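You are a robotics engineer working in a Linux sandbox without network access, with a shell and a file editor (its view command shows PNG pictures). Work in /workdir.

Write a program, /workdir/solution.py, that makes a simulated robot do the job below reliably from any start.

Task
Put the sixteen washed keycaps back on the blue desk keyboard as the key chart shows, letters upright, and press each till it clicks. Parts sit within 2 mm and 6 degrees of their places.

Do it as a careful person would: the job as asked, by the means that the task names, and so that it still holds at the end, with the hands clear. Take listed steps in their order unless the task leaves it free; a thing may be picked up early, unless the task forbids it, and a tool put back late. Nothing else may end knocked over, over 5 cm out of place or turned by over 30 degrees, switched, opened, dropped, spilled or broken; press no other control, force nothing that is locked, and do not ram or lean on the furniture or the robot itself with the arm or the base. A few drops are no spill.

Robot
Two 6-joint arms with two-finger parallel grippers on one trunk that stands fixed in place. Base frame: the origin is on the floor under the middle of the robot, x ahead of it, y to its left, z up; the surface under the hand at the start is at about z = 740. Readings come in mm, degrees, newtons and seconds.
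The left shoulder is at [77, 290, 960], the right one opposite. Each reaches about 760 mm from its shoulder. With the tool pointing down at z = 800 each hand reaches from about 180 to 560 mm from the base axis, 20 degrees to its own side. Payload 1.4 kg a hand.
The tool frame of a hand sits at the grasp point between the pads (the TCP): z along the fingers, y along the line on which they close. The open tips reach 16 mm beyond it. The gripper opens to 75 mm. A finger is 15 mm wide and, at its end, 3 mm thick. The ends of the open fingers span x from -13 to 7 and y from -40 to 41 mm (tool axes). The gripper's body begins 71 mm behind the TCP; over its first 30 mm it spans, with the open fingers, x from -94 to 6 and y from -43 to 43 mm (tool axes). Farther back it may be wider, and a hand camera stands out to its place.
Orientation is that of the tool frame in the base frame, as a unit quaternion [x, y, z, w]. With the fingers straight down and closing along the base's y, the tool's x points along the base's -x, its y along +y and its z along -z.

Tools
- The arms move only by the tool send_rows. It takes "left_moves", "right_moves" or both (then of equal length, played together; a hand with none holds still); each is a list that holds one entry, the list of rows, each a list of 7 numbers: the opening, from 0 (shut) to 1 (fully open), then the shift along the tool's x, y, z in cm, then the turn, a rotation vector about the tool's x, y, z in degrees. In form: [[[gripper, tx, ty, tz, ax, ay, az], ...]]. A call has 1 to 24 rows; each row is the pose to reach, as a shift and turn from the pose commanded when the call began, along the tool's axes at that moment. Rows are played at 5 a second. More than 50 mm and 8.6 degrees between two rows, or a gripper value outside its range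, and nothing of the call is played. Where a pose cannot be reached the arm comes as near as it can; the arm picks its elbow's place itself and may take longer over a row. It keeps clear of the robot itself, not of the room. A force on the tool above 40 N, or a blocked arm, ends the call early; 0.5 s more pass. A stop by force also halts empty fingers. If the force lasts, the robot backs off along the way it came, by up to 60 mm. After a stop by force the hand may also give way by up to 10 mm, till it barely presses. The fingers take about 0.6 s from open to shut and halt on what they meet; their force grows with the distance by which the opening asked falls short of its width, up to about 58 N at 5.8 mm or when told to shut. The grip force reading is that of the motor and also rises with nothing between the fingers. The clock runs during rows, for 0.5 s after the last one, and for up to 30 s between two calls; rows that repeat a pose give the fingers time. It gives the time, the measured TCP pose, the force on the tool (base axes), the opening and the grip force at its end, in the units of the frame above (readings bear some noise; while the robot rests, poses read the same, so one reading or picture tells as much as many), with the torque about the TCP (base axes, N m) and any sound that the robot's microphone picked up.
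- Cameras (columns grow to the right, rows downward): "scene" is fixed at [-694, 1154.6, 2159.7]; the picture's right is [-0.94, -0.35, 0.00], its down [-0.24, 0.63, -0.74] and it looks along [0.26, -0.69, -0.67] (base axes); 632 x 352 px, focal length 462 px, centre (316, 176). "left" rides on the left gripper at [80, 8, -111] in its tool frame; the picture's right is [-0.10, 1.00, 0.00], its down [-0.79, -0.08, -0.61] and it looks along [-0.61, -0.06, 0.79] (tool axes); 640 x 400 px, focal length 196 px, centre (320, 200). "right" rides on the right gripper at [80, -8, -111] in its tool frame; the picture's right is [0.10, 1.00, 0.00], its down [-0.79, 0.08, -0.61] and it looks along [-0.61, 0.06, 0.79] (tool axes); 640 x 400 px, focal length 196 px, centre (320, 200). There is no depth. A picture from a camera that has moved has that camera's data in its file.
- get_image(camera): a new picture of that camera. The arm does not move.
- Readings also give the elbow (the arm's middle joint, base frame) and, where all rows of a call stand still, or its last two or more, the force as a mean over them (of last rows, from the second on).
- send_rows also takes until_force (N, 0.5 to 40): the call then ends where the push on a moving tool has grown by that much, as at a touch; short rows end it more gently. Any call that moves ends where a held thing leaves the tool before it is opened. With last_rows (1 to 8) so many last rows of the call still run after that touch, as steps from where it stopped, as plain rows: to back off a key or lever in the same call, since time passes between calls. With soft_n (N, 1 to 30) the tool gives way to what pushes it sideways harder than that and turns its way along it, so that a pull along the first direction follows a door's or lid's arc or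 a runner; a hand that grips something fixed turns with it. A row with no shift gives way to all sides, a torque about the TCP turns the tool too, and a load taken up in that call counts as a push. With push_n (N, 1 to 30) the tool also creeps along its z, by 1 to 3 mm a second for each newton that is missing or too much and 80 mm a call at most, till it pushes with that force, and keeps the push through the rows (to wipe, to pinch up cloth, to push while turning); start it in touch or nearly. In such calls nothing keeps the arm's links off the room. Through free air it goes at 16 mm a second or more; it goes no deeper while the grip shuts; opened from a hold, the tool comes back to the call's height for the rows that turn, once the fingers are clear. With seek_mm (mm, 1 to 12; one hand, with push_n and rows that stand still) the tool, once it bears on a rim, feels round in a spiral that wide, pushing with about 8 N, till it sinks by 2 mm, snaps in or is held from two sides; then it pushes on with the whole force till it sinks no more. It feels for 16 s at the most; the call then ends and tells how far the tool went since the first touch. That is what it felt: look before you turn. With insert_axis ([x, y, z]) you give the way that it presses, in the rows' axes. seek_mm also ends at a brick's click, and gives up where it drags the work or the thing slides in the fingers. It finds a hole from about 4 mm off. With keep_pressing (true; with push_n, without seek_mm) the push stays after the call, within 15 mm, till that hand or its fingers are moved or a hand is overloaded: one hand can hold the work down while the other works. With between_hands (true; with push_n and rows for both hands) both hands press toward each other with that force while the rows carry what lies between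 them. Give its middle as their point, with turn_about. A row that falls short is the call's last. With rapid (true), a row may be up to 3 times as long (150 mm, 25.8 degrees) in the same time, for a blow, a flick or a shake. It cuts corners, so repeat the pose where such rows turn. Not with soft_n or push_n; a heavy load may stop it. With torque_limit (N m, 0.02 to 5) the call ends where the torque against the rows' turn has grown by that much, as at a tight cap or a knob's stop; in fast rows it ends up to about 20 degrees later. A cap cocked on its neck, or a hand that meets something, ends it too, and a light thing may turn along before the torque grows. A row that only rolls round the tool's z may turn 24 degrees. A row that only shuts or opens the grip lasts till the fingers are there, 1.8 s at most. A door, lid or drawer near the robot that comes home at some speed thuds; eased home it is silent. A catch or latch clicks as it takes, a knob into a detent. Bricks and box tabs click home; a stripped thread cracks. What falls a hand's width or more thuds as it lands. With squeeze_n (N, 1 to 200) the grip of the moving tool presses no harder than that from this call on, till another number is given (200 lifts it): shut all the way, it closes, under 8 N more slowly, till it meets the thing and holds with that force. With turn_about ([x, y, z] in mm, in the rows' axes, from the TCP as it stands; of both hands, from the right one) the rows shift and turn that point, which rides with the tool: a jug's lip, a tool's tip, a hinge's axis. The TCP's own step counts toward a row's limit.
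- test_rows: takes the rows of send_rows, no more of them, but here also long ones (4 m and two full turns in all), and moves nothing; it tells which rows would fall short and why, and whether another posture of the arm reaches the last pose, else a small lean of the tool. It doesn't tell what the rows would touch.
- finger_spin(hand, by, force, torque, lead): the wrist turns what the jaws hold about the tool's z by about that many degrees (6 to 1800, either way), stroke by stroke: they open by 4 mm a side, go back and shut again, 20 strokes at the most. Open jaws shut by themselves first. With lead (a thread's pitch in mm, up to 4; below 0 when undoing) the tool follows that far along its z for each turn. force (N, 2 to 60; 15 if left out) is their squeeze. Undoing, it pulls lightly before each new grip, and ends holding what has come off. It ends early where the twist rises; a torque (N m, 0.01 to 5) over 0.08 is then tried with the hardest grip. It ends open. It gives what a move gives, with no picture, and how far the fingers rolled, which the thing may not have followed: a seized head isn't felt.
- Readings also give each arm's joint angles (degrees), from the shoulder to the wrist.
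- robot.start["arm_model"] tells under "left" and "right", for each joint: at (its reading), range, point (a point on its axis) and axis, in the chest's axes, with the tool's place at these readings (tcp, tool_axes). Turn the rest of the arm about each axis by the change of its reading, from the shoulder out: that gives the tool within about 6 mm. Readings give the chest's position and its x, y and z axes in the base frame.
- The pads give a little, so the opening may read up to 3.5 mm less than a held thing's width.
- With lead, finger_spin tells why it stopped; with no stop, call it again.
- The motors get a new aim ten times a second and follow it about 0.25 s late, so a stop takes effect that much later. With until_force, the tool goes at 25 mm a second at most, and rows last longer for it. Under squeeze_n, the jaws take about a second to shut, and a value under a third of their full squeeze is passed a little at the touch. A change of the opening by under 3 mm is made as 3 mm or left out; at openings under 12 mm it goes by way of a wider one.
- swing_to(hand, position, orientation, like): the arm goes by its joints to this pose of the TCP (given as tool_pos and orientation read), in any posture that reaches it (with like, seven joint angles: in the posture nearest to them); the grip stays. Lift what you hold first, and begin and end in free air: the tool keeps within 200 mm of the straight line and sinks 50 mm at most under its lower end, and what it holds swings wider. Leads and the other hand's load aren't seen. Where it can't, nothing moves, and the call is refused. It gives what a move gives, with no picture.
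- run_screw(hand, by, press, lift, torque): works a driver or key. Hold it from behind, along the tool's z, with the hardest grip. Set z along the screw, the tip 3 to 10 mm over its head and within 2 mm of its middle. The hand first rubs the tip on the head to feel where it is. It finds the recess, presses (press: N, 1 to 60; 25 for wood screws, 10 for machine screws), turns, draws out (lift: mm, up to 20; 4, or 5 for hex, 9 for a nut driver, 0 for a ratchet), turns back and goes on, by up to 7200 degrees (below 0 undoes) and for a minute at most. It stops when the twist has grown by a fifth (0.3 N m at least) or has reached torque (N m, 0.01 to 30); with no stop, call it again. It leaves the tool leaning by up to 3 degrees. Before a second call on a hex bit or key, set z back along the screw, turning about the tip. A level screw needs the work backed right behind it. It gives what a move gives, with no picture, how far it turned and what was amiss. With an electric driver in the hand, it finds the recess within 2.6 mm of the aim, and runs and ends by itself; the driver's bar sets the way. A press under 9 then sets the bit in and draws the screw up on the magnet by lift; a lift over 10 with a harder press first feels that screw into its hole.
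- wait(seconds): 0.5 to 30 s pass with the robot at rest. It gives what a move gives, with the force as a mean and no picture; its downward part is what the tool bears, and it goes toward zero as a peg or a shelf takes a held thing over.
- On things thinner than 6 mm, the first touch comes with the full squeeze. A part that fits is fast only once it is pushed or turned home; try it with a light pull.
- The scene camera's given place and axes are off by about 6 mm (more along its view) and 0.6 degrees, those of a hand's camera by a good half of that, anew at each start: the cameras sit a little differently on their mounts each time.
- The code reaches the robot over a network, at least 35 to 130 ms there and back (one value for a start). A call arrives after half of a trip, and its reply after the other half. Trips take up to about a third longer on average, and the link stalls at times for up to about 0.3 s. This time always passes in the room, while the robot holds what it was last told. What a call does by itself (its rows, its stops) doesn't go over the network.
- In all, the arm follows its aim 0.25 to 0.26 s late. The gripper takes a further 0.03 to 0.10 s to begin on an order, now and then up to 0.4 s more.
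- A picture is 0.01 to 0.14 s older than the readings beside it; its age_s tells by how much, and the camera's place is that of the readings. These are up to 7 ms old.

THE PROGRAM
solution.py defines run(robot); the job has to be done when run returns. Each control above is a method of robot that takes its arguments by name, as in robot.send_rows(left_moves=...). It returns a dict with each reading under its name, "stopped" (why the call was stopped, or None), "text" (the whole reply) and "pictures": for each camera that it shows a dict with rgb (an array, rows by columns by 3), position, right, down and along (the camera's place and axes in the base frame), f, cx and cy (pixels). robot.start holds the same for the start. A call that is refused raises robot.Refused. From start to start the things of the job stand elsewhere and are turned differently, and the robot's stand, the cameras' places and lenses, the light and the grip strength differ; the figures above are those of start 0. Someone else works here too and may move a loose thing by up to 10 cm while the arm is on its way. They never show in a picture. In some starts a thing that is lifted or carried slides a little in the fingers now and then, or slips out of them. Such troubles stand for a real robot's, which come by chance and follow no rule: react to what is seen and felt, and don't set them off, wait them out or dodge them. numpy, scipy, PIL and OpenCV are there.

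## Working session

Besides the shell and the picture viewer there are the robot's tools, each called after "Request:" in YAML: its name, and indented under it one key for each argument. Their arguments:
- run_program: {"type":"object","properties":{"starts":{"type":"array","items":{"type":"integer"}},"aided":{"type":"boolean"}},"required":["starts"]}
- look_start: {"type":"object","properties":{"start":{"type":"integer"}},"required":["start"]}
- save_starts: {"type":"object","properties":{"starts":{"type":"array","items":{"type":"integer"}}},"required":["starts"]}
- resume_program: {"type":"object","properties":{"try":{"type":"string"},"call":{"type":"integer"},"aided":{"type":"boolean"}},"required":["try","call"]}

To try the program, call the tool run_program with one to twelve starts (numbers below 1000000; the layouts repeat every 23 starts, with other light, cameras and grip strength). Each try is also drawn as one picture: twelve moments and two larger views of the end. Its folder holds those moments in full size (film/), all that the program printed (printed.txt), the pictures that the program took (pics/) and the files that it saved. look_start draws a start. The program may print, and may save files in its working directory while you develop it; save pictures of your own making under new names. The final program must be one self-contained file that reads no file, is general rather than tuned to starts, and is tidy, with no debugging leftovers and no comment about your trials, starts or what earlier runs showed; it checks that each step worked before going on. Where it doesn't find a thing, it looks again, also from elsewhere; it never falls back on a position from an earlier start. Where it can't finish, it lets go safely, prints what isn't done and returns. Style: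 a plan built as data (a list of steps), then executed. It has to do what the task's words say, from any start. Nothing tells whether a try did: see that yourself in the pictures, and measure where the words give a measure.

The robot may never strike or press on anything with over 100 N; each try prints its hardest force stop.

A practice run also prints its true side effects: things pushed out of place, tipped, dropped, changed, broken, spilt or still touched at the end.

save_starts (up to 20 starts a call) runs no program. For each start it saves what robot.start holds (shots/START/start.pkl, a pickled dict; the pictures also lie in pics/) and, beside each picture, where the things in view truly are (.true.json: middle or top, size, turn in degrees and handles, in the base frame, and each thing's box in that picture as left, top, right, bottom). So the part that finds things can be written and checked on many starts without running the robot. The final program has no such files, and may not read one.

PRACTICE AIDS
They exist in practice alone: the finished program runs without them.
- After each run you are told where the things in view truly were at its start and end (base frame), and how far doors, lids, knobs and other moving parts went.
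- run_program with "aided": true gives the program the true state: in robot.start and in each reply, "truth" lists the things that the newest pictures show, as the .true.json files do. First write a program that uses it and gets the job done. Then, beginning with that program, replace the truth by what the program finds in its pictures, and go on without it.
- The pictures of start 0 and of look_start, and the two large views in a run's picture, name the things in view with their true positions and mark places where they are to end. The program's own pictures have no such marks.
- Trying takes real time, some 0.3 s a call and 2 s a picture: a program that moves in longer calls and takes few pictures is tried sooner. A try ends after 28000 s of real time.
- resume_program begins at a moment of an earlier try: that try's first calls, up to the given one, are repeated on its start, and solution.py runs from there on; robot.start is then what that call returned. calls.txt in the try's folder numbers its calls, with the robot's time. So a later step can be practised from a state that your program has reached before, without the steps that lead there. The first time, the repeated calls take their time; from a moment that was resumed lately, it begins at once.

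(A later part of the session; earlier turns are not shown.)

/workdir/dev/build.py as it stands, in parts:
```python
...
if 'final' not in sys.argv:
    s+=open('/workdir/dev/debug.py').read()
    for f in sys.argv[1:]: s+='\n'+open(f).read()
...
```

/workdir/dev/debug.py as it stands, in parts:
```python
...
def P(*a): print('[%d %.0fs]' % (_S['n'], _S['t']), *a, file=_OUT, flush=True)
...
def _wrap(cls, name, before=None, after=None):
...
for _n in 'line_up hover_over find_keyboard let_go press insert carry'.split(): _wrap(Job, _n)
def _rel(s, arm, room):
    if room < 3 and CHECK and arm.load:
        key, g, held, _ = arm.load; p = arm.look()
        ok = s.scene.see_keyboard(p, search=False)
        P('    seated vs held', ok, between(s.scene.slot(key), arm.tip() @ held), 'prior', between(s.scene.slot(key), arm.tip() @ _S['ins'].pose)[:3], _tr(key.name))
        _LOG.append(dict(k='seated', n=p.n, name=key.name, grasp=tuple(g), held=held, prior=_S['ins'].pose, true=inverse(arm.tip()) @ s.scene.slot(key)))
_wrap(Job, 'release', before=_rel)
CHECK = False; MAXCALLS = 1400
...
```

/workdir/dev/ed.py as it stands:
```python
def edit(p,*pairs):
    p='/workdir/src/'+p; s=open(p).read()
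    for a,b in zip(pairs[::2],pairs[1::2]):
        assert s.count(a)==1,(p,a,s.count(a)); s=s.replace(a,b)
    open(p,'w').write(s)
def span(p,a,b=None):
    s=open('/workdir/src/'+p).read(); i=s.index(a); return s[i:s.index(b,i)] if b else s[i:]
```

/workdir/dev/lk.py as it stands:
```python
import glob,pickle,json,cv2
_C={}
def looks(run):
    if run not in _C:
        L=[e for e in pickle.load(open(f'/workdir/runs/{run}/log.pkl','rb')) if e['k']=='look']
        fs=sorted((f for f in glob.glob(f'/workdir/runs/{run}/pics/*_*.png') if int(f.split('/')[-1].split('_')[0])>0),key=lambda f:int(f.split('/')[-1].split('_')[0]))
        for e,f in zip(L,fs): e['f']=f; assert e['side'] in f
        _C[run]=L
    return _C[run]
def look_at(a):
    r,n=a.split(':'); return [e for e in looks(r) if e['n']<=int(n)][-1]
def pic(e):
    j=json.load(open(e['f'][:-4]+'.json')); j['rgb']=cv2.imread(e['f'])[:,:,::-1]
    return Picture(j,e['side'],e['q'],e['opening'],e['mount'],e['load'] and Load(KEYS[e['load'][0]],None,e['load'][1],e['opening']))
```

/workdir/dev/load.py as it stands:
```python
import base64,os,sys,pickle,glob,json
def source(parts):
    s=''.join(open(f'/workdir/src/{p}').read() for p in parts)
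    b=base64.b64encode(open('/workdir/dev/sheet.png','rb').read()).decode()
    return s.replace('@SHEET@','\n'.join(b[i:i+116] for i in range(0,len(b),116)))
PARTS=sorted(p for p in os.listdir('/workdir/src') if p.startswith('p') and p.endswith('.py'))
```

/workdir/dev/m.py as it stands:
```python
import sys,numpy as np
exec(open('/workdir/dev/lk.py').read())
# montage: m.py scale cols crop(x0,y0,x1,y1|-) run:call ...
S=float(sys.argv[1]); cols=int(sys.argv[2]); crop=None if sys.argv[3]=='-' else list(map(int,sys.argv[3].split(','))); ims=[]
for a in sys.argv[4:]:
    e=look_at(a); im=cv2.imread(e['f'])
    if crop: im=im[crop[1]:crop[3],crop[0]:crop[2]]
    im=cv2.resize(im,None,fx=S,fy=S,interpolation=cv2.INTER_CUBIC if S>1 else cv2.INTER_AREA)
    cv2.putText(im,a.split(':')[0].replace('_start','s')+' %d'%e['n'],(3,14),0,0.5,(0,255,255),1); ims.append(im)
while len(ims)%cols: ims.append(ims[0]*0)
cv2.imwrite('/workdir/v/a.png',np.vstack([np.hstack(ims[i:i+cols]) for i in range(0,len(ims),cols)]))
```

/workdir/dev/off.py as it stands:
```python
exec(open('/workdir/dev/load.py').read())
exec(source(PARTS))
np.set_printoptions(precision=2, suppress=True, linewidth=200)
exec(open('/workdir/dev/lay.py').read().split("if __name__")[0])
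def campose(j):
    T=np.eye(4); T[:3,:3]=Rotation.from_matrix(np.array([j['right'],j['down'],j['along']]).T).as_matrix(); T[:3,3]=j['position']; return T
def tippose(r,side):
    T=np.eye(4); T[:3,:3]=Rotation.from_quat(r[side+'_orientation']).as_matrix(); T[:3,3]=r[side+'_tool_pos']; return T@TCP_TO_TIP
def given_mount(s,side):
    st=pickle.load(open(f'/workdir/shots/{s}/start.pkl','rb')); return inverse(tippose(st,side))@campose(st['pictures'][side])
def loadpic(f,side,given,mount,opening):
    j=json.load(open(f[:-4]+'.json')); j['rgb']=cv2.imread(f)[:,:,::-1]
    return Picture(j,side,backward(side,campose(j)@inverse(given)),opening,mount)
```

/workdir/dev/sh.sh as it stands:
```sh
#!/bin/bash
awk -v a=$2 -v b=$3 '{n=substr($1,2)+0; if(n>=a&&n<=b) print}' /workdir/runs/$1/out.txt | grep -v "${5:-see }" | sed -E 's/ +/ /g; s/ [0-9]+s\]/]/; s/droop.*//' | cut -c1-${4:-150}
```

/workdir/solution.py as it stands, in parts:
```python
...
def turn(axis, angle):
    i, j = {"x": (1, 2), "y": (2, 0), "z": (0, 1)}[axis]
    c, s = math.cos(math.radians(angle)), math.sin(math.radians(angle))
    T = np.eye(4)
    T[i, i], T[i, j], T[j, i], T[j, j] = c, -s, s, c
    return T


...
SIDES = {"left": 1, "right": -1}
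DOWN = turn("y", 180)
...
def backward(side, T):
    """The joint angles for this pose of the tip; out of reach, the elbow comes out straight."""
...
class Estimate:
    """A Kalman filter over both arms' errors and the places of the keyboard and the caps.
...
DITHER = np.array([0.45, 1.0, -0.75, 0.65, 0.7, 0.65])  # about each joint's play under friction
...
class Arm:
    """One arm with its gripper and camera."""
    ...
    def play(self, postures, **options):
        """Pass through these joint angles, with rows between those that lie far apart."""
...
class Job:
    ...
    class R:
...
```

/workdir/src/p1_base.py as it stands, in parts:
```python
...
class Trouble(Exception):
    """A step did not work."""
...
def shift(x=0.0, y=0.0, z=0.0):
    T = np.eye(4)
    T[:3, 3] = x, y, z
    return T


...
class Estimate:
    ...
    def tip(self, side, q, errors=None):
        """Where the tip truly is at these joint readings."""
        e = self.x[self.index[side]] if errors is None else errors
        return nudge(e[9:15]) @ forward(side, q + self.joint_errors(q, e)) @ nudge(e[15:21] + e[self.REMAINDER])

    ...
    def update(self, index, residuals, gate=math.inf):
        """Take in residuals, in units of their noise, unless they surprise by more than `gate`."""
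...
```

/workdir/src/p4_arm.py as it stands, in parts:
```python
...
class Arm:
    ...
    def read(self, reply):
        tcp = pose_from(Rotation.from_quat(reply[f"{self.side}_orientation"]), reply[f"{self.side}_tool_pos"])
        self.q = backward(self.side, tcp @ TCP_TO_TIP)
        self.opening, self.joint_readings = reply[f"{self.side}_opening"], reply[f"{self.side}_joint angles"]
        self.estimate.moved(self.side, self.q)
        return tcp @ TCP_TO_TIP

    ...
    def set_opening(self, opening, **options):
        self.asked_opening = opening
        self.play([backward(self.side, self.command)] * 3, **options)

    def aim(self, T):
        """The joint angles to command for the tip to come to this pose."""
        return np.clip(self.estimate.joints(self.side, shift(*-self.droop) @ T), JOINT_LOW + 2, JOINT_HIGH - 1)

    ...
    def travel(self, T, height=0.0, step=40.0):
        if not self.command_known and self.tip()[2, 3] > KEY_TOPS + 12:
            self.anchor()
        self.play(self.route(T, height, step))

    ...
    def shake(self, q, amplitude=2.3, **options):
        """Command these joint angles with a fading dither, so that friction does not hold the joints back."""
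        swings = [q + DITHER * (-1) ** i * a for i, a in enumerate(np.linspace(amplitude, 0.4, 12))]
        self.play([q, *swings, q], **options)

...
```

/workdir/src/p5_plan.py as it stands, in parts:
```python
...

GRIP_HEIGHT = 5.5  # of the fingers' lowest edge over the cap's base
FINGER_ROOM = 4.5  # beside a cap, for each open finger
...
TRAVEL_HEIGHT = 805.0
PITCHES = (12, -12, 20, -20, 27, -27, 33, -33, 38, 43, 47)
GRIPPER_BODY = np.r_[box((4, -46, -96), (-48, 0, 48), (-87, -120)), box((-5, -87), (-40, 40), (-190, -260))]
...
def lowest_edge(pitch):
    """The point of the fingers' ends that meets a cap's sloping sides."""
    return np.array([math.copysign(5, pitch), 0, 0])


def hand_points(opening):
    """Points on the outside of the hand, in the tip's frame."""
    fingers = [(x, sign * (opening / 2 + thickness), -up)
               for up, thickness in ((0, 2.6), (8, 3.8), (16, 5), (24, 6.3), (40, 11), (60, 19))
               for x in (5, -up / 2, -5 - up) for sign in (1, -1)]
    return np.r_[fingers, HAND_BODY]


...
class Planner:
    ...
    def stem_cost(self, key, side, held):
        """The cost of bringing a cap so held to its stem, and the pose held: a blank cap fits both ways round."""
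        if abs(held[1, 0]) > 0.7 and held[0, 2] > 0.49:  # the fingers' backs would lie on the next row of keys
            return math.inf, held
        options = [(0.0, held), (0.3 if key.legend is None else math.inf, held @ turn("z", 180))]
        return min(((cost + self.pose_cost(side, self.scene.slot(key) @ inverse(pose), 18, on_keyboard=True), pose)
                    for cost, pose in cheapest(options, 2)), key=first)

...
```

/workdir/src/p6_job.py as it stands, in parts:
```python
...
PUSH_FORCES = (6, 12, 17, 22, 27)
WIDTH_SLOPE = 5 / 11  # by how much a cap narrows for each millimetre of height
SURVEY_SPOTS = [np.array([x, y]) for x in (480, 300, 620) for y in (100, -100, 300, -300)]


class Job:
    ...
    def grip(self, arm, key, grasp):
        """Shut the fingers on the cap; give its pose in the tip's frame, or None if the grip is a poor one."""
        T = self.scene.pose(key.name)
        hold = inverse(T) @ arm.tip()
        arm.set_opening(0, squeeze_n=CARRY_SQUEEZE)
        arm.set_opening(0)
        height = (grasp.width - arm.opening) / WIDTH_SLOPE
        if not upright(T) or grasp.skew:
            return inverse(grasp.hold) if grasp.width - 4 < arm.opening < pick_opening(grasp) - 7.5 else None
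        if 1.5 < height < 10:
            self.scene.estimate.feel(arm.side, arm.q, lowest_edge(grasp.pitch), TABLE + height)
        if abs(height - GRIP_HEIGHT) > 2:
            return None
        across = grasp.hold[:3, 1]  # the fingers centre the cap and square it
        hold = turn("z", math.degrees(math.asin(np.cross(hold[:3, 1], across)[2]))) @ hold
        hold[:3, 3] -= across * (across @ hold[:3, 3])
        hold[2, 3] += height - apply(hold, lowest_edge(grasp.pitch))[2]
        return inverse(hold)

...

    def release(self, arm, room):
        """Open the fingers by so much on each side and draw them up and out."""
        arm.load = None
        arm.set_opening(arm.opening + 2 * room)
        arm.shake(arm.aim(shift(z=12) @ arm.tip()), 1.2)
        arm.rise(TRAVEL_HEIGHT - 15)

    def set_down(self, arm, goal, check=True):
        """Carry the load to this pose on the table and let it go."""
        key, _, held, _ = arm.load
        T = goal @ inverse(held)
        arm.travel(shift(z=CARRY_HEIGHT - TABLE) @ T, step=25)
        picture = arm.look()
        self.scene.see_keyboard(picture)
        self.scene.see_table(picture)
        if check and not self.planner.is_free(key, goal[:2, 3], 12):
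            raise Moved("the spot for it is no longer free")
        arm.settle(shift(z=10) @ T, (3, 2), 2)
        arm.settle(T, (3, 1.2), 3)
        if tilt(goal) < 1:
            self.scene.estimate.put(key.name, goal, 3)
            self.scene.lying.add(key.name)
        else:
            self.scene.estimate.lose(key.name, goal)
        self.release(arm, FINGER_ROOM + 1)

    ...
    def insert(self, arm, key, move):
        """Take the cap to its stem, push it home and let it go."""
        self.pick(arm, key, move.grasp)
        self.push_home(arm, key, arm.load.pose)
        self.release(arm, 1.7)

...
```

View /workdir/v/a.png

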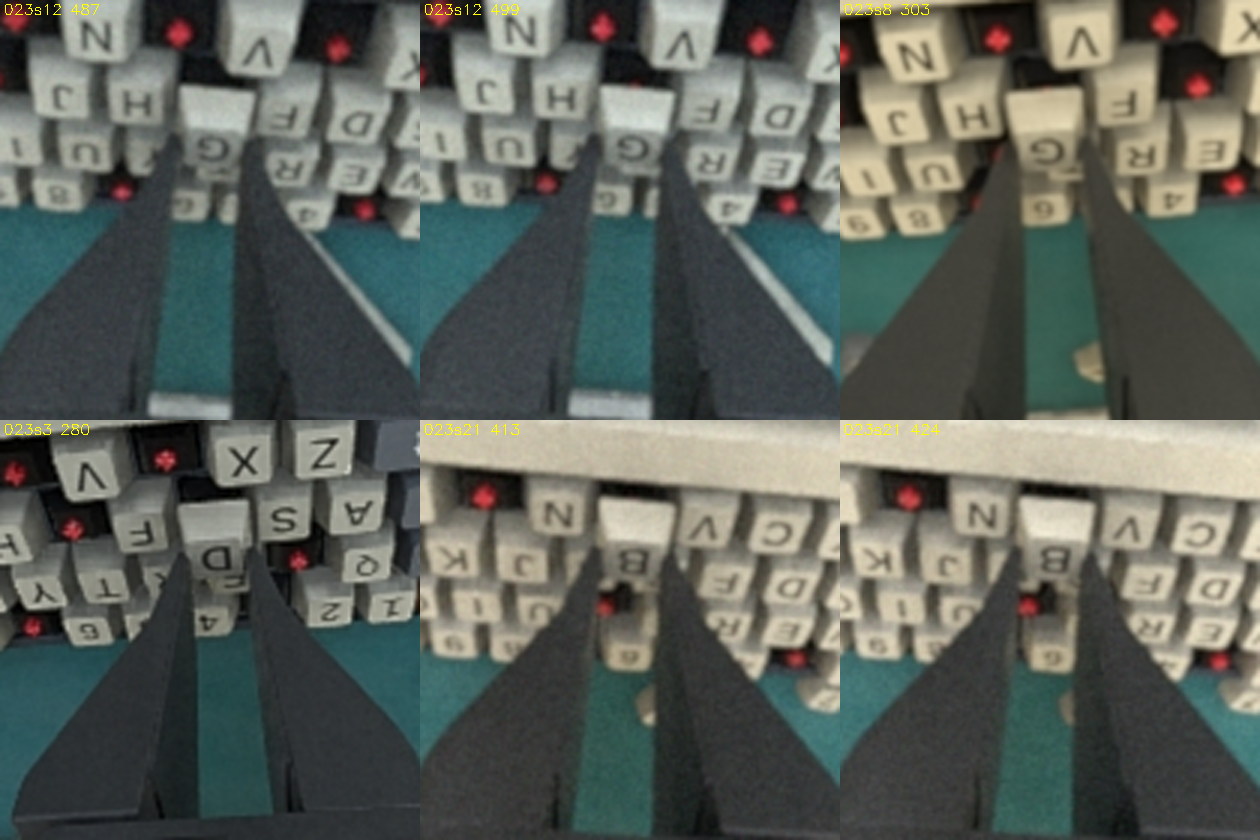

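```bash
cd /workdir && cp -r src src_v3 && cat dev/ed.py && cat dev/t6.py && cat /tmp/t14.py | head -30; python3 dev/sum.py 023_start16 | fold -w 240
```

```text
def edit(p,*pairs):
    p='/workdir/src/'+p; s=open(p).read()
    for a,b in zip(pairs[::2],pairs[1::2]):
        assert s.count(a)==1,(p,a,s.count(a)); s=s.replace(a,b)
    open(p,'w').write(s)
def span(p,a,b=None):
    s=open('/workdir/src/'+p).read(); i=s.index(a); return s[i:s.index(b,i)] if b else s[i:]
exec(open('/workdir/dev/off.py').read())
import time
for s in range(23):
    L=layout(s); sc=Scene(); k=L['blue desk keyboard']; sc.estimate.put('keyboard',level(*k['centre'][:2],766,k['yaw'])); sc.has_keyboard=True; sc.bare[:]=True
    for n in WASHED:
        if n in L: sc.estimate.put(n,level(*L[n]['centre'][:2],740,L[n]['yaw'])); sc.lying.add(n)
    pl=Planner(sc); o=[]; t=time.time()
    for n in WASHED:
        if n not in L: continue
        d=''
        for i in range(4):
            try: m=pl.next_move(KEYS[n],[])
            except Trouble: d+='FAIL'; break
            d+=('DRAG%s'%(m.goal-sc.pose(n))[:2,3].round() if m.action=='drag' else '')+'%s%d%s '%(m.grasp.side[0],m.grasp.pitch,'s%d'%m.grasp.skew if m.grasp.skew else '')
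            if m.goal is None: break
            sc.estimate.put(n,m.goal)
        sc.lying.discard(n)
        if d not in('l12 ','r12 ','l-12 ','r-12 '): o.append(f'{n}:{d.strip()}')
    print(s,'%.0fs'%(time.time()-t),' | '.join(o))
exec(open('/workdir/dev/off.py').read())
def scene(s):
    L=layout(s); sc=Scene(); k=L['blue desk keyboard']; sc.estimate.put('keyboard',level(*k['centre'][:2],766,k['yaw'])); sc.has_keyboard=True; sc.bare[:]=True
    for n in WASHED:
        if n in L: sc.estimate.put(n,level(*L[n]['centre'][:2],740,L[n]['yaw'])); sc.lying.add(n)
    return sc,L
if __name__=='__main__':
  for s,n in ((4,'Tab'),(8,'D'),(16,'R'),(16,'7'),(20,'Space')):
    sc,L=scene(s); sc.lying={n}; pl=Planner(sc); key=KEYS[n]; T=sc.pose(n); k=L['blue desk keyboard']
    print(s,n,L[n]['centre'],L[n]['yaw'],'kbd',k['centre'],k['yaw'],'slot',sc.slot(key)[:2,3],'in kbd',between(sc.pose('keyboard'),T)[[0,1,5]])
    R=sorted(((pl.reach_cost(g.side,pick_pose(T,g)),pl.pick_cost(key,T,g),g.side,g.pitch,round(heading(pick_pose(T,g)@DOWN))) for g in grasps(key,T)))[:6]
    print('  ',[(round(a,1),round(b,1),*c) for a,b,*c in R])
    try: m=pl.next_move(key); print('   alone',m.cost,m.grasp.side,m.grasp.pitch,m.grasp.skew)
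    except Trouble as e: print('   ',e)
===== 023_start16 [1401 2904s] done real 2015 missing ['Space', 'K', '7']
Space@417:>drag>drag>drag>drag>drag>drag>drag v8 r-27>ins(SLIP@597) v31(UNSEEN@697)
W@765: l43(AWAY@781) v6 r43s-14>put(SLIP@829) v2 r33>ins OK
R@871:>drag v1 r38>ins OK
K@941: r33(gone) v10 r33(gone) v10 r33(gone) v10 r33(gone) v10 r33(gone) v10 r33(gone) v10 r33(gone) v10 r33(gone) v10 r33(gone) v10 r33(gone) v10 r33(gone) v10 r33(gone)(GIVEUP@1318)
  File "solution.py", line 1778, in run
    try: _run(_Robot(robot))
         ~~~~^^^^^^^^^^^^^^^
  File "solution.py", line 1687, in run
    step(job, *arguments)
    ~~~~^^^^^^^^^^^^^^^^^
  File "solution.py", line 1721, in g
    try: r = f(s, *a, **k)
             ~^^^^^^^^^^^^
  File "solution.py", line 1659, in seat
    getattr(self, move.action)(arm, key, move)
    ~~~~~~~~~~~~~~~~~~~~~~~~~~^^^^^^^^^^^^^^^^
  File "solution.py", line 1721, in g
    try: r = f(s, *a, **k)
             ~^^^^^^^^^^^^
  File "solution.py", line 1617, in drag
    self.close_in(arm, key, move.grasp, height, (2.0, 1.5))
    ~~~~~~~~~~~~~^^^^^^^^^^^^^^^^^^^^^^^^^^^^^^^^^^^^^^^^^^
  File "solution.py", line 1457, in close_in
    arm.settle(shift(z=height) @ pick_pose(self.scene.pose(key.name), grasp), tolerance, 3)
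    ~~~~~~~~~~^^^^^^^^^^^^^^^^^^^^^^^^^^^^^^^^^^^^^^^^^^^^^^^^^^^^^^^^^^^^^^^^^^^^^^^^^^^^^
  File "solution.py", line 1721, in g
    try: r = f(s, *a, **k)
             ~^^^^^^^^^^^^
  File "solution.py", line 1041, in settle
    self.shake(self.aim(T))
    ~~~~~~~~~~^^^^^^^^^^^^^
  File "solution.py", line 1036, in shake
    self.play([q, *swings, q], **options)
    ~~~~~~~~~^^^^^^^^^^^^^^^^^^^^^^^^^^^^
  File "solution.py", line 964, in play
    reply = self.robot.send_rows(**self.rows(path[:24]), **options)
  File "solution.py", line 1706, in g
    if _S['n'] > MAXCALLS: raise RuntimeError('too many calls')
                           ^^^^^^^^^^^^^^^^^^^^^^^^^^^^^^^^^^^^
RuntimeError: too many calls
7@1379:>drag(FORCE@1389)>drag | plain 11
```

```bash
cd /workdir && dev/sh.sh 023_start16 415 600 170 "see \|settle\|anchor" | head -50; python3 dev/m.py 0.66 3 - 023_start16:421 023_start16:440 023_start16:500 023_start16:590 023_start16:605 023_start16:946
```

```text
[417] == seat 7 3.5
[417] move 12.7 drag right p45 s0 w0 ([638.0, 69.0, 740.0], 0)
[417] == seat Space inf
[417] move 24.9 drag right p30 s0 w0 ([627.0, -227.0, 740.0], 0)
[417] drag right p30 s0 w0 [ 652. -183.] [ 627. -227.]
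[440] view right [ 482. -274. 840.] -83 True lying 7 unread 7 ([623.0, -221.0, 745.0], 120.0, 0, [740.0, 751.0])
[440] move 24.3 drag right p30 s0 w0 ([633.0, -231.0, 740.0], 0)
[440] drag right p30 s0 w0 [ 628. -201.] [ 633. -231.]
[466] view right [ 488. -277. 840.] -83 True lying 7 unread 7 ([617.0, -223.0, 745.0], 121.0, 0, [740.0, 751.0])
[466] move 24.1 drag right p20 s0 w0 ([627.0, -174.0, 740.0], 0)
[466] drag right p20 s0 w0 [ 622. -204.] [ 627. -174.]
[484] view right [ 475. -180. 840.] 102 True lying 7 unread 7 
[484] move 24.6 drag right p30 s0 w0 ([645.0, -221.0, 740.0], 0)
[484] drag right p30 s0 w0 [ 640. -191.] [ 645. -221.]
[503] view right [ 500. -269. 840.] -82 True lying 7 unread 7 ([629.0, -214.0, 745.0], 125.0, 0, [740.0, 751.0])
[503] move 24.6 drag right p20 s0 w0 ([649.0, -221.0, 740.0], 0)
[503] drag right p20 s0 w0 [ 634. -195.] [ 649. -221.]
[522] view right [ 497. -213. 840.] 98 True lying 7 unread 8 
[522] move 24.8 drag right p30 s0 w0 ([643.0, -164.0, 740.0], 0)
[522] drag right p30 s0 w0 [ 652. -213.] [ 643. -164.]
[554] view right [ 491. -171. 840.] 103 True lying 6 unread 9 
[557] view right [ 505. -189. 820.] 100 True lying 7 unread 8 
[557] move 10.5 drag right p38 s0 w0 ([630.0, -234.0, 740.0], 0)
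[557] drag right p38 s0 w0 [ 668. -202.] [ 630. -234.]
[577] view right [ 484. -279. 840.] -83 True lying 7 unread 8 ([629.0, -242.0, 745.0], 129.0, 0, [740.0, 751.0])
[577] move 5.9 insert right p-27 s0 w18 stem
[577] pick Space right p-27 s0 w18 [ 636. -224. 740.] 131 tilt 0
[595] feel h 5.28 est 6.23
[595] grip 15.6 [ 0.31 0.02 0.22 0.14 -0.15 0. ]
[596] insert
[597] ! ['stopped in row 14 (right hand): the held thing left the tool; the commanded pose is now the measured one']
[597] X line_up Moved it slipped from the fingers
```

View /workdir/v/a.png

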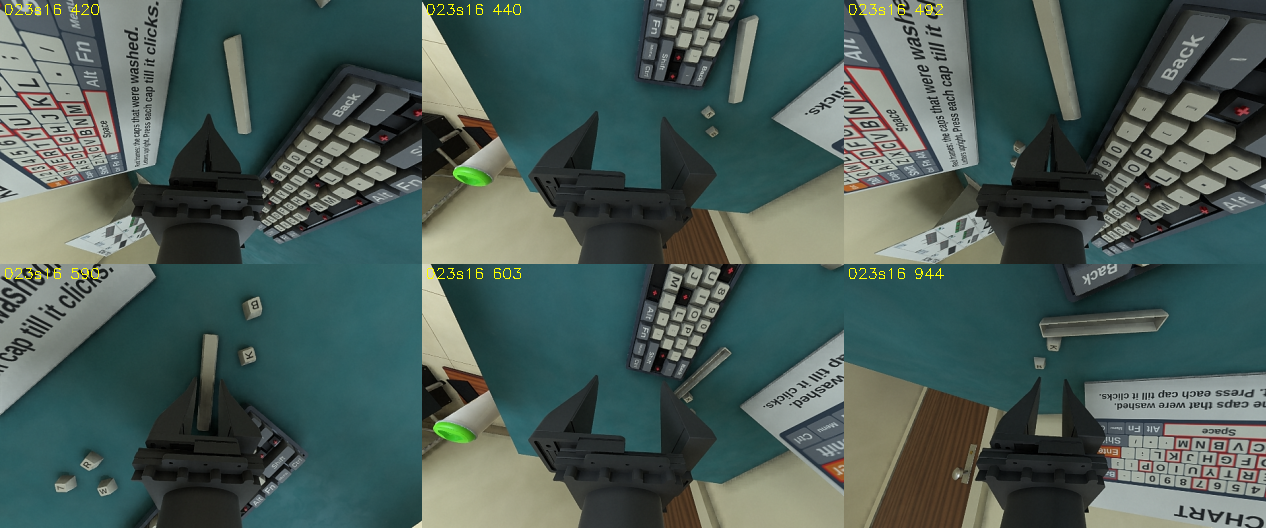

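```bash
cd /workdir && python3 - <<'E'
exec(open('dev/ed.py').read())
edit('p5_plan.py',
"GRIP_HEIGHT = 5.5  # of the fingers' lowest edge over the cap's base","GRIP_HEIGHT = 7.3  # of the fingers' lowest edge over the cap's base; lower, they jam between the keys",
"PITCHES = (12, -12, 20, -20, 27, -27, 33, -33, 38, 43, 47)","PITCHES = (12, -12, 20, -20, 27, -27, 33, -33, 38, -37, 43, 47)",
"    return np.array([math.copysign(5, pitch), 0, 0])","    return np.array([5 if pitch > 0 else -8, 0, 0])",
"               for x in (5, -up / 2, -5 - up) for sign in (1, -1)]","               for x in (5, -1.5 - up / 2, -8 - 0.9 * up) for sign in (1, -1)]",
"""        if abs(held[1, 0]) > 0.7 and held[0, 2] > 0.49:  # the fingers' backs would lie on the next row of keys
            return math.inf, held
""","""        pitch = -math.degrees(math.asin(held[0, 2]))
        if abs(held[1, 0]) > 0.7 and not (-30 < pitch < -16 or pitch > 16):  # the fingers would rest on the next row
            return math.inf, held
""")
edit('p6_job.py',
"WIDTH_SLOPE = 5 / 11  # by how much a cap narrows for each millimetre of height\n","WIDTH_SLOPE = 5 / 11  # by how much a cap narrows for each millimetre of height\nPAD_GIVE = 0.35\n",
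"height = (grasp.width - arm.opening) / WIDTH_SLOPE","height = (grasp.width - arm.opening - PAD_GIVE) / WIDTH_SLOPE",
"grasp.width - 4 < arm.opening","grasp.width - 4.8 < arm.opening",
"if abs(height - GRIP_HEIGHT) > 2:","if abs(height - GRIP_HEIGHT) > 1.4:",
span('p6_job.py',"    def set_down("  ,"        key, _, held, _ = arm.load"),
'''    def withdraw(self, arm):
        """Let go of a seated cap, and make sure that the fingers have come free of the keys."""
        low, shut = arm.tip(), arm.opening
        for opening in (shut + 2.8, 0, shut + 2.8, 0):
            with contextlib.suppress(Trouble):
                self.release(arm, opening, squeeze_n=1)
            arm.set_opening(shut + 12)
            if arm.opening > shut + 8:
                return
            arm.travel(low, step=5)
        raise Trouble("the fingers are stuck between the keys")

'''+span('p6_job.py',"    def set_down("  ,"        key, _, held, _ = arm.load"),
span('p6_job.py',"    def release(","        arm.shake(arm.aim(shift(z=12)"),
'''    def release(self, arm, opening, **options):
        """Set the fingers to this opening and draw them up and out."""
        arm.load = None
        arm.set_opening(opening, **options)
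''',
"self.release(arm, FINGER_ROOM + 1)","self.release(arm, arm.opening + 2 * FINGER_ROOM + 2)",
"self.release(arm, 1.7)","self.withdraw(arm)")
s=open('dev/debug.py').read()
s=s.replace("def _rel(s, arm, room):\n    if room < 3 and CHECK and arm.load:","def _rel(s, arm):\n    if CHECK and arm.load:")
s=s.replace("_wrap(Job, 'release', before=_rel)","_wrap(Job, 'withdraw', before=_rel)\n_wrap(Job, 'release', before=lambda s, arm, o, **k: _S.update(o=arm.opening))\n_wrap(Arm, 'set_opening', after=lambda s, r, o, **k: k.get('squeeze_n') == 1 and P('    release %.1f -> %.1f' % (_S['o'], s.opening), 'STUCK' * (o == 0)))")
open('dev/debug.py','w').write(s)
E
python3 dev/t6.py 2>&1 | cut -c1-330
```

```text
0 3s Tab:r12 l-12 | W:r12 l-12 | Y:l20 | P:r20 | D:l20 | G:l20 | C:l20 | M:r47 l-12
1 3s Tab:r12 l12 | Back:r-27 | Enter:l33 r12 | W:l20 | R:l-20 r20 | D:l27 l12 | G:r20 | C:l33 | M:l12 r12 | 3:r27 | 7:l-12 r-12
2 3s Tab:l20 r12 | W:r20 | Y:l20 | P:r20 | G:r27 | K:r43 r12 | C:l33 r12 | M:l20 | 3:r-20 | 7:l27
3 3s Tab:l-20 | Back:r27 r-12 | W:r12 l12 | R:l-12 l12 | P:r20 | D:l20 | K:r27 | C:l-12 l12 | B:l12 l12 | M:l33 | 3:r-12 l12 | 7:l38 l12
4 2s Tab:r-33 | W:r-20 | C:l20 r-12 | B:r20 | 3:r-20 | 7:r38 l-12
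5 2s Space:l20 | Tab:l47 l12 | Back:r20 | W:l27 | P:r33 | G:l20 | C:l43s-14 l-12 | B:l27
6 4s Tab:r27 l12 | W:r-12 l12 | R:l43 l-12 | Y:l33 l12 | P:r20 r12 | G:r27 | K:r12 l12 | M:l27 l12 | 3:r12 l-12 | 7:l-12 l-12
7 2s Tab:r12 l12 | Enter:l20 | W:r33 | R:l20 | Y:l12 l12 | D:l20 | C:l12 l-12 | B:r20 | 3:r12 l12 | 7:l20
8 2s Tab:r43 l-12 | Enter:l33 | R:l20 | Y:l47 l12 | P:r20 | D:l43 l12 | K:r20 | C:l47 l12 | 3:l27
9 3s Tab:r27 l12 | Enter:l12 r12 | W:r12 l12 | R:l33 l12 | Y:l27 | D:l12 l12 | G:r20 | 3:l20 | 7:l12 r12
10 3s Tab:l12 r12 | Back:r33 | Enter:r20 r27 | W:l47 r12 | R:l-12 r12 | Y:r20 | P:r-20 | D:l12 r12 | G:r-20 | C:l12 r12 | 3:r27 | 7:r20
11 2s Back:r12 l12 | Enter:l20 | Y:r27 | P:r27 | D:r20 | G:r12 r12 | M:r12 r12 | 3:r20 | 7:r38 l12
12 2s Tab:r20 | D:l12 l12 | G:r12 r12 | B:r20 | M:l27 | 3:r20 | 7:l20
13 3s Tab:r12 l-12 | Enter:l20 | W:r12 l-12 | R:l20 | Y:l-20 | P:l43 l12 | K:l38 l-12 | C:r20 | B:r20 | M:l-20 | 3:l20
14 3s Tab:r-12 l12 | Back:r27 r12 | Enter:l12 l12 | W:l27 | P:r12 l12 | G:r27 | K:r27 | 3:r38 l12
15 3s Back:l20 r12 | Enter:l20 | R:l-27 l12 | D:l33 l-12 | G:r33 l12 | B:r20 | 3:r12 l12 | 7:l20
16 3s Tab:l27 | Enter:l12 r12 | W:r43 | R:r43s14 r-12 | D:r20 | K:r27 r-12 | B:r38 r-12 | M:l12 r-12 | 3:r27 | 7:DRAG[-54.  45.]r45 l43 r-12
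17 2s Back:r-27 r12 | W:r27 l12 | Y:l12 l12 | D:l20 | G:r27 | C:l-20 | B:r20 | M:l20 l12 | 3:r33 | 7:l20
18 3s Tab:r12 l-12 | Back:l38 r12 | Enter:r20 | W:l20 | Y:r27 | D:l20 | G:r20 | C:l27 | M:l20 | 3:r-12 l12 | 7:r20
19 3s Back:l20 | Enter:l20 | W:l33 l-12 | P:r-12 l12 | D:l27 l-12 | K:r20 | B:l38 l-12
20 3s Space:DRAG[-66. -24.]l20 l12 | Tab:l27 l12 | Enter:r27 | W:r27 | R:l-27 l12 | C:r33 l12 | M:r20 | 3:r27 | 7:r20
21 2s Enter:r-20 | R:r-20 | Y:r38 l12 | D:r20 | K:r27 | C:l27 | B:r-20
22 2s Tab:l33 | Enter:r43 r-12 | W:r27 | Y:r27 l12 | P:r-33 r12 | K:r27 | C:r43 l12 | M:l12 l12 | 7:l20
```

```bash
cd /workdir && for s in 12:127 4:246 16:1389 20:108 21:148 21:549 12:181 4:505 9:563; do echo "-- $s"; dev/sh.sh 023_start${s%:*} $((${s#*:}-14)) ${s#*:} 170 "see \|anchor" | tail -8; done
```

```text
-- 12:127
[114] feel h 8.80 est 7.42
[114] grip 14.0 None
[119] settle False [-0.72 -1.31 3.9 ] 
[123] settle False [-1.5 -0.26 -3.6 ] 
[127] ! ['stopped in row 3 (right hand): the force on the tool passed its limit at 40 N (the readings are from after the stop); the commanded pose is now the measured one
[127] X pick Trouble stopped in row 3 (right hand): the force on the tool passed its limit at 40 N (the readings are from after the stop); the commanded pose is now the m
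-- 4:246
[238] feel h 5.72 est 5.27
[238] grip 15.4 [ 0.81 -0.04 -0.22 -0.31 0.17 0. ]
[239] insert
[241] load [0.54 0. ] 15.4
[244] settle True [ 0.66 0.13 -0.37] 
[245] load [0.02 0. ] 15.4
[246] ! ['stopped in row 4 (left hand): the force on the tool passed its limit at 40 N (the readings are from after the stop); the commanded pose is now the measured one'
[246] X push_home Trouble stopped in row 4 (left hand): the force on the tool passed its limit at 40 N (the readings are from after the stop); the commanded pose is now t
-- 16:1389
[1375] push 12 off [-0.88 -1.11 -1.18] F [-0.3, -0.1, 11.9] open 15.5 True
[1376] OK B
[1379] == seat 7 inf
[1379] move 10.8 drag left p45 s0 w0 ([620.0, -34.0, 740.0], 0)
[1380] drag left p45 s0 w0 [673. 11.] [620. -34.]
[1386] settle True [-0.51 -1.21 -0.17] 
[1389] ! ['stopped in row 3 (left hand): the force on the tool passed its limit at 40 N (the readings are from after the stop); the commanded pose is now the measured one
[1389] X drag Trouble stopped in row 3 (left hand): the force on the tool passed its limit at 40 N (the readings are from after the stop); the commanded pose is now the m
-- 20:108
[95] settle False [1.81 0.89 6.62] 
[99] settle False [-3.5 -0.61 -4.8 ] 
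[103] settle False [-1.08 -0.88 -3.51] 
[106] feel h 2.64 est 2.87
[106] grip 16.8 None
[108] X pick Trouble no good grip on it
-- 21:148
[134] grip 14.3 None
[137] settle True [-0.31 0.04 0.57] 
[140] feel h 8.14 est 6.77
[140] grip 14.3 None
[143] settle True [-0.65 -0.14 0.17] 
[146] feel h 8.14 est 6.85
[146] grip 14.3 None
[148] X pick Trouble no good grip on it
-- 21:549
[537] settle True [-0.66 -0.16 -0.04] 
[539] settle True [ 0.22 -0.24 0.47] 
[542] feel h 6.60 est 6.18
[542] grip 15.0 [ 0.21 0.01 -1.1 0.08 0. -0. ]
[543] insert
[546] load [0. 0.] 15.0
[548] settle True [-0. -0.42 0.52] 
[549] X check_load Trouble it has slid in the fingers
-- 12:181
[173] settle False [ 1.36 -0.45 1.15] 
[176] feel h 5.94 est 6.17
[176] grip 15.3 [-0.84 0.03 -0.44 0.26 0.08 -0. ]
[177] insert
[179] load [-0.22 -0. ] 15.3
[179] sight
[181] X sight_keyboard KeyboardGone the keyboard is not where it was
[181] set down [ 300. -120. 740.] -40
-- 4:505
[499] settle True [ 0.06 -0.22 0.2 ] 
[500] load [-0. -0.01] 15.9
[501] settle True [-0.13 0.67 1.33] 
[502] push 6 off [-0.33 -0.35 1.92] F [-0.1, 1.0, 7.9] open 15.6 False
[503] push 12 off [-0.98 -1.25 1.02] F [0.0, 1.0, 12.9] open 15.6 False
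[504] push 17 off [-2.21 -2.28 0.19] F [0.1, 0.2, 16.8] open 15.6 False
[505] ! ["right hand out of reach, approached as far as the arm can: row 1 (row 1: the arm would meet the robot's body; short by 13.0 mm and 3.0 degrees)"]
[505] X push_home Trouble the arm could not go there
-- 9:563
[555] load [ 0. -0.03] 38.7
[558] settle False [-0.37 1.31 0.53] 
[559] push 6 off [-0.07 0.56 0. ] F [0.4, -2.4, 6.2] open 38.7 False
[560] push 12 off [-0.74 0.84 -1.1 ] F [1.8, -6.5, 10.6] open 38.7 False
[561] push 17 off [-2.71 2.14 -3.44] F [-3.6, 2.1, 14.7] open 38.7 False
[562] push 22 off [-3.45 2.18 -4.96] F [0.1, -3.1, 20.9] open 38.7 False
[563] ! ["left hand out of reach, approached as far as the arm can: row 2 (row 2: the arm would meet the robot's body; short by 4.0 mm and 1.0 degrees)"]
[563] X push_home Trouble the arm could not go there
```

```bash
cd /workdir && dev/sh.sh 023_start12 92 127 130 "anchor" ; echo; dev/sh.sh 023_start20 70 106 130 "anchor"; echo;  dev/sh.sh 023_start4 229 246 130; dev/sh.sh 023_start16 1380 1390 130 xx; dev/sh.sh 023_start21 546 552 130 xx
```

```text
[92] see keyboard 6 True tip change [ 0.5 -0.14 -0.55] 0.06 deg
[92] see Space 4 True tip change [-0.09 -0.14 -0.1 ] 0.10 deg
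[95] settle False [1.66 1.85 2.83] 
[96] see keyboard 5 True tip change [ 0.02 -0.47 0.31] 0.07 deg
[96] see Space 4 True tip change [-0.04 -0.1 0.06] 0.02 deg
[98] feel h 8.80 est 8.24
[98] grip 14.0 None
[100] see Space 4 True tip change [-0.18 -0.34 -0.2 ] 0.02 deg
[103] settle False [-2.45 -1.87 -4.97] 
[104] see keyboard 6 True tip change [-0.2 0.08 -0.32] 0.10 deg
[104] see Space 4 True tip change [-0.25 -0.44 0.1 ] 0.13 deg
[107] settle False [-1.26 -2.17 -2.65] 
[108] see keyboard 6 True tip change [ 0.18 -0.09 -0.45] 0.13 deg
[108] see Space 4 True tip change [-0.2 -0.29 -0.03] 0.13 deg
[111] settle False [ 1.72 -0.04 1.48] 
[112] see keyboard 6 True tip change [-0.07 0.1 0.21] 0.07 deg
[112] see Space 4 True tip change [-0.14 -0.35 0.21] 0.10 deg
[114] feel h 8.80 est 7.42
[114] grip 14.0 None
[116] see Space 4 True tip change [-0.02 0.75 -0.08] 0.03 deg
[119] settle False [-0.72 -1.31 3.9 ] 
[120] see keyboard 7 True tip change [-0.49 0.36 -0.36] 0.12 deg
[120] see Space 4 True tip change [ 0.11 0.33 -0.18] 0.06 deg
[123] settle False [-1.5 -0.26 -3.6 ] 
[124] see keyboard 7 True tip change [ 0.56 -0.8 0.25] 0.09 deg
[124] see Space 4 True tip change [ 0.08 0.34 -0.35] 0.10 deg
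[127] ! ['stopped in row 3 (right hand): the force on the tool passed its limit at 40 N (the readings are from after the stop); th
[127] X pick Trouble stopped in row 3 (right hand): the force on the tool passed its limit at 40 N (the readings are from after th

[71] view left [529. 253. 820.] 81 False lying 15 unread 15 
[75] view right [ 530. -257. 820.] 92 False lying 16 unread 14 
[75] == seat Space 3.5
[75] move 5.5 drag left p30 s0 w0 ([554.0, 190.0, 740.0], 0)
[75] == seat Tab 3.5
[75] move 3.9 carry left p27 s0 w18 ([480.0, 180.0, 740.0], 0)
[75] == seat Back 3.5
[75] move 1.1 insert right p12 s0 w18 stem
[75] pick Back right p12 s0 w18 [ 545. -150. 740.] -139 tilt 0
[78] see keyboard 22 True tip change [ 1.71 -0.9 0.18] 0.07 deg
[78] see Back 4 True tip change [-0.05 -0.01 0.05] 0.04 deg
[79] settle True [-1.77 -0.09 -0.73] 
[80] see keyboard 19 True tip change [-0.16 0.16 0.68] 0.09 deg
[80] see Back 4 True tip change [-0.08 -0.01 0.07] 0.09 deg
[81] settle True [-0.81 0.03 0.34] 
[82] see keyboard 18 True tip change [-0.22 -0.03 -0.27] 0.03 deg
[82] see Back 4 True tip change [-0.04 -0.12 -0.02] 0.17 deg
[84] feel h 9.02 est 7.83
[84] grip 13.9 None
[86] see Back 4 True tip change [-0.08 0.1 0.08] 0.02 deg
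[87] settle True [ 0.24 -1.08 -0.4 ] 
[88] see keyboard 19 True tip change [-0.54 -0.25 -0.03] 0.07 deg
[88] see Back 4 True tip change [-0.03 -0.01 0.04] 0.03 deg
[90] feel h 7.92 est 6.89
[90] grip 14.4 None
[92] see Back 4 True tip change [ 0.15 -0.52 -0.1 ] 0.10 deg
[95] settle False [1.81 0.89 6.62] 
[96] see keyboard 19 True tip change [ 0.42 0.52 -0.12] 0.05 deg
[96] see Back 4 True tip change [-0.11 -0.25 -0.11] 0.04 deg
[99] settle False [-3.5 -0.61 -4.8 ] 
[100] see keyboard 18 True tip change [ 0.71 0.23 -0.12] 0.13 deg
[100] see Back 4 True tip change [-0.08 -0.18 -0.08] 0.06 deg
[103] settle False [-1.08 -0.88 -3.51] 
[104] see keyboard 19 True tip change [-0.05 -0.38 -0.05] 0.14 deg
[104] see Back 4 True tip change [-0.11 -0.24 -0.12] 0.05 deg
[106] feel h 2.64 est 2.87
[106] grip 16.8 None

[229] pick R left p-12 s0 w18 [568. 343. 740.] 115 tilt 0
[233] settle True [-0.36 -1.41 -0.84] 
[235] settle True [ 0.46 -0.31 -0.43] 
[238] feel h 5.72 est 5.27
[238] grip 15.4 [ 0.81 -0.04 -0.22 -0.31 0.17 0. ]
[239] insert
[241] load [0.54 0. ] 15.4
[244] settle True [ 0.66 0.13 -0.37] 
[245] load [0.02 0. ] 15.4
[246] ! ['stopped in row 4 (left hand): the force on the tool passed its limit at 40 N (the readings are from after the stop); the
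[246] X push_home Trouble stopped in row 4 (left hand): the force on the tool passed its limit at 40 N (the readings are from afte
[1380] drag left p45 s0 w0 [673. 11.] [620. -34.]
[1383] see 7 4 True tip change [-1.6 0.19 -0.67] 0.09 deg
[1386] settle True [-0.51 -1.21 -0.17] 
[1387] see 7 4 True tip change [-0.85 -0.21 -0.83] 0.12 deg
[1389] ! ['stopped in row 3 (left hand): the force on the tool passed its limit at 40 N (the readings are from after the stop); th
[1389] X drag Trouble stopped in row 3 (left hand): the force on the tool passed its limit at 40 N (the readings are from after th
[1390] move 11.4 drag left p45 s0 w0 ([620.0, -34.0, 740.0], 0)
[1390] drag left p45 s0 w0 [673. 11.] [620. -34.]
[546] load [0. 0.] 15.0
[546] see keyboard 20 True tip change [0.92 2.09 0.56] 0.39 deg
[548] settle True [-0. -0.42 0.52] 
[549] X check_load Trouble it has slid in the fingers
[550] set down [510. 0. 740.] -157
[552] see keyboard 19 True tip change [-1.95 -1.34 -0.24] 0.39 deg
```

```bash
cd /workdir && cat > dev/fr.py <<'E'
def run(robot):
    np.set_printoptions(precision=2,suppress=True,linewidth=200)
    for side in SIDES:
        arm=Arm(robot,side,Estimate()); s=SIDES[side]
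        for T in (shift(300,330*s,850)@turn('y',195),shift(560,250*s,850)@turn('y',155)):
            arm.travel(T,850); q=backward(side,T); R=[]
            for sign in (1,-1):
                arm.play([q+sign*4*np.sign(DITHER)]*2+[q+sign*2*np.sign(DITHER)]*2+[q]*2); R.append(arm.q-q)
            out=[]
            for a in (2.6,2.0,1.5,1.1):
                Z=[]
                for sign in (1,-1):
                    arm.play([q]+[q+DITHER*sign*(-1)**i*a for i in range(5)]+[q]); Z.append(arm.q-q)
                out.append('%.1f:%s'%(a,np.round((Z[0]-Z[1])/2/DITHER,1)))
            print(side[0],'play',(R[0]-R[1])/2/DITHER,*out)
        arm.travel(shift(270,450*s,950)@DOWN,880)
E
python3 - <<'E'
exec(open('/workdir/dev/load.py').read())
open('/workdir/solution.py','w').write(source(PARTS)+open('/workdir/dev/fr.py').read())
E
```

```text
(no output)
```

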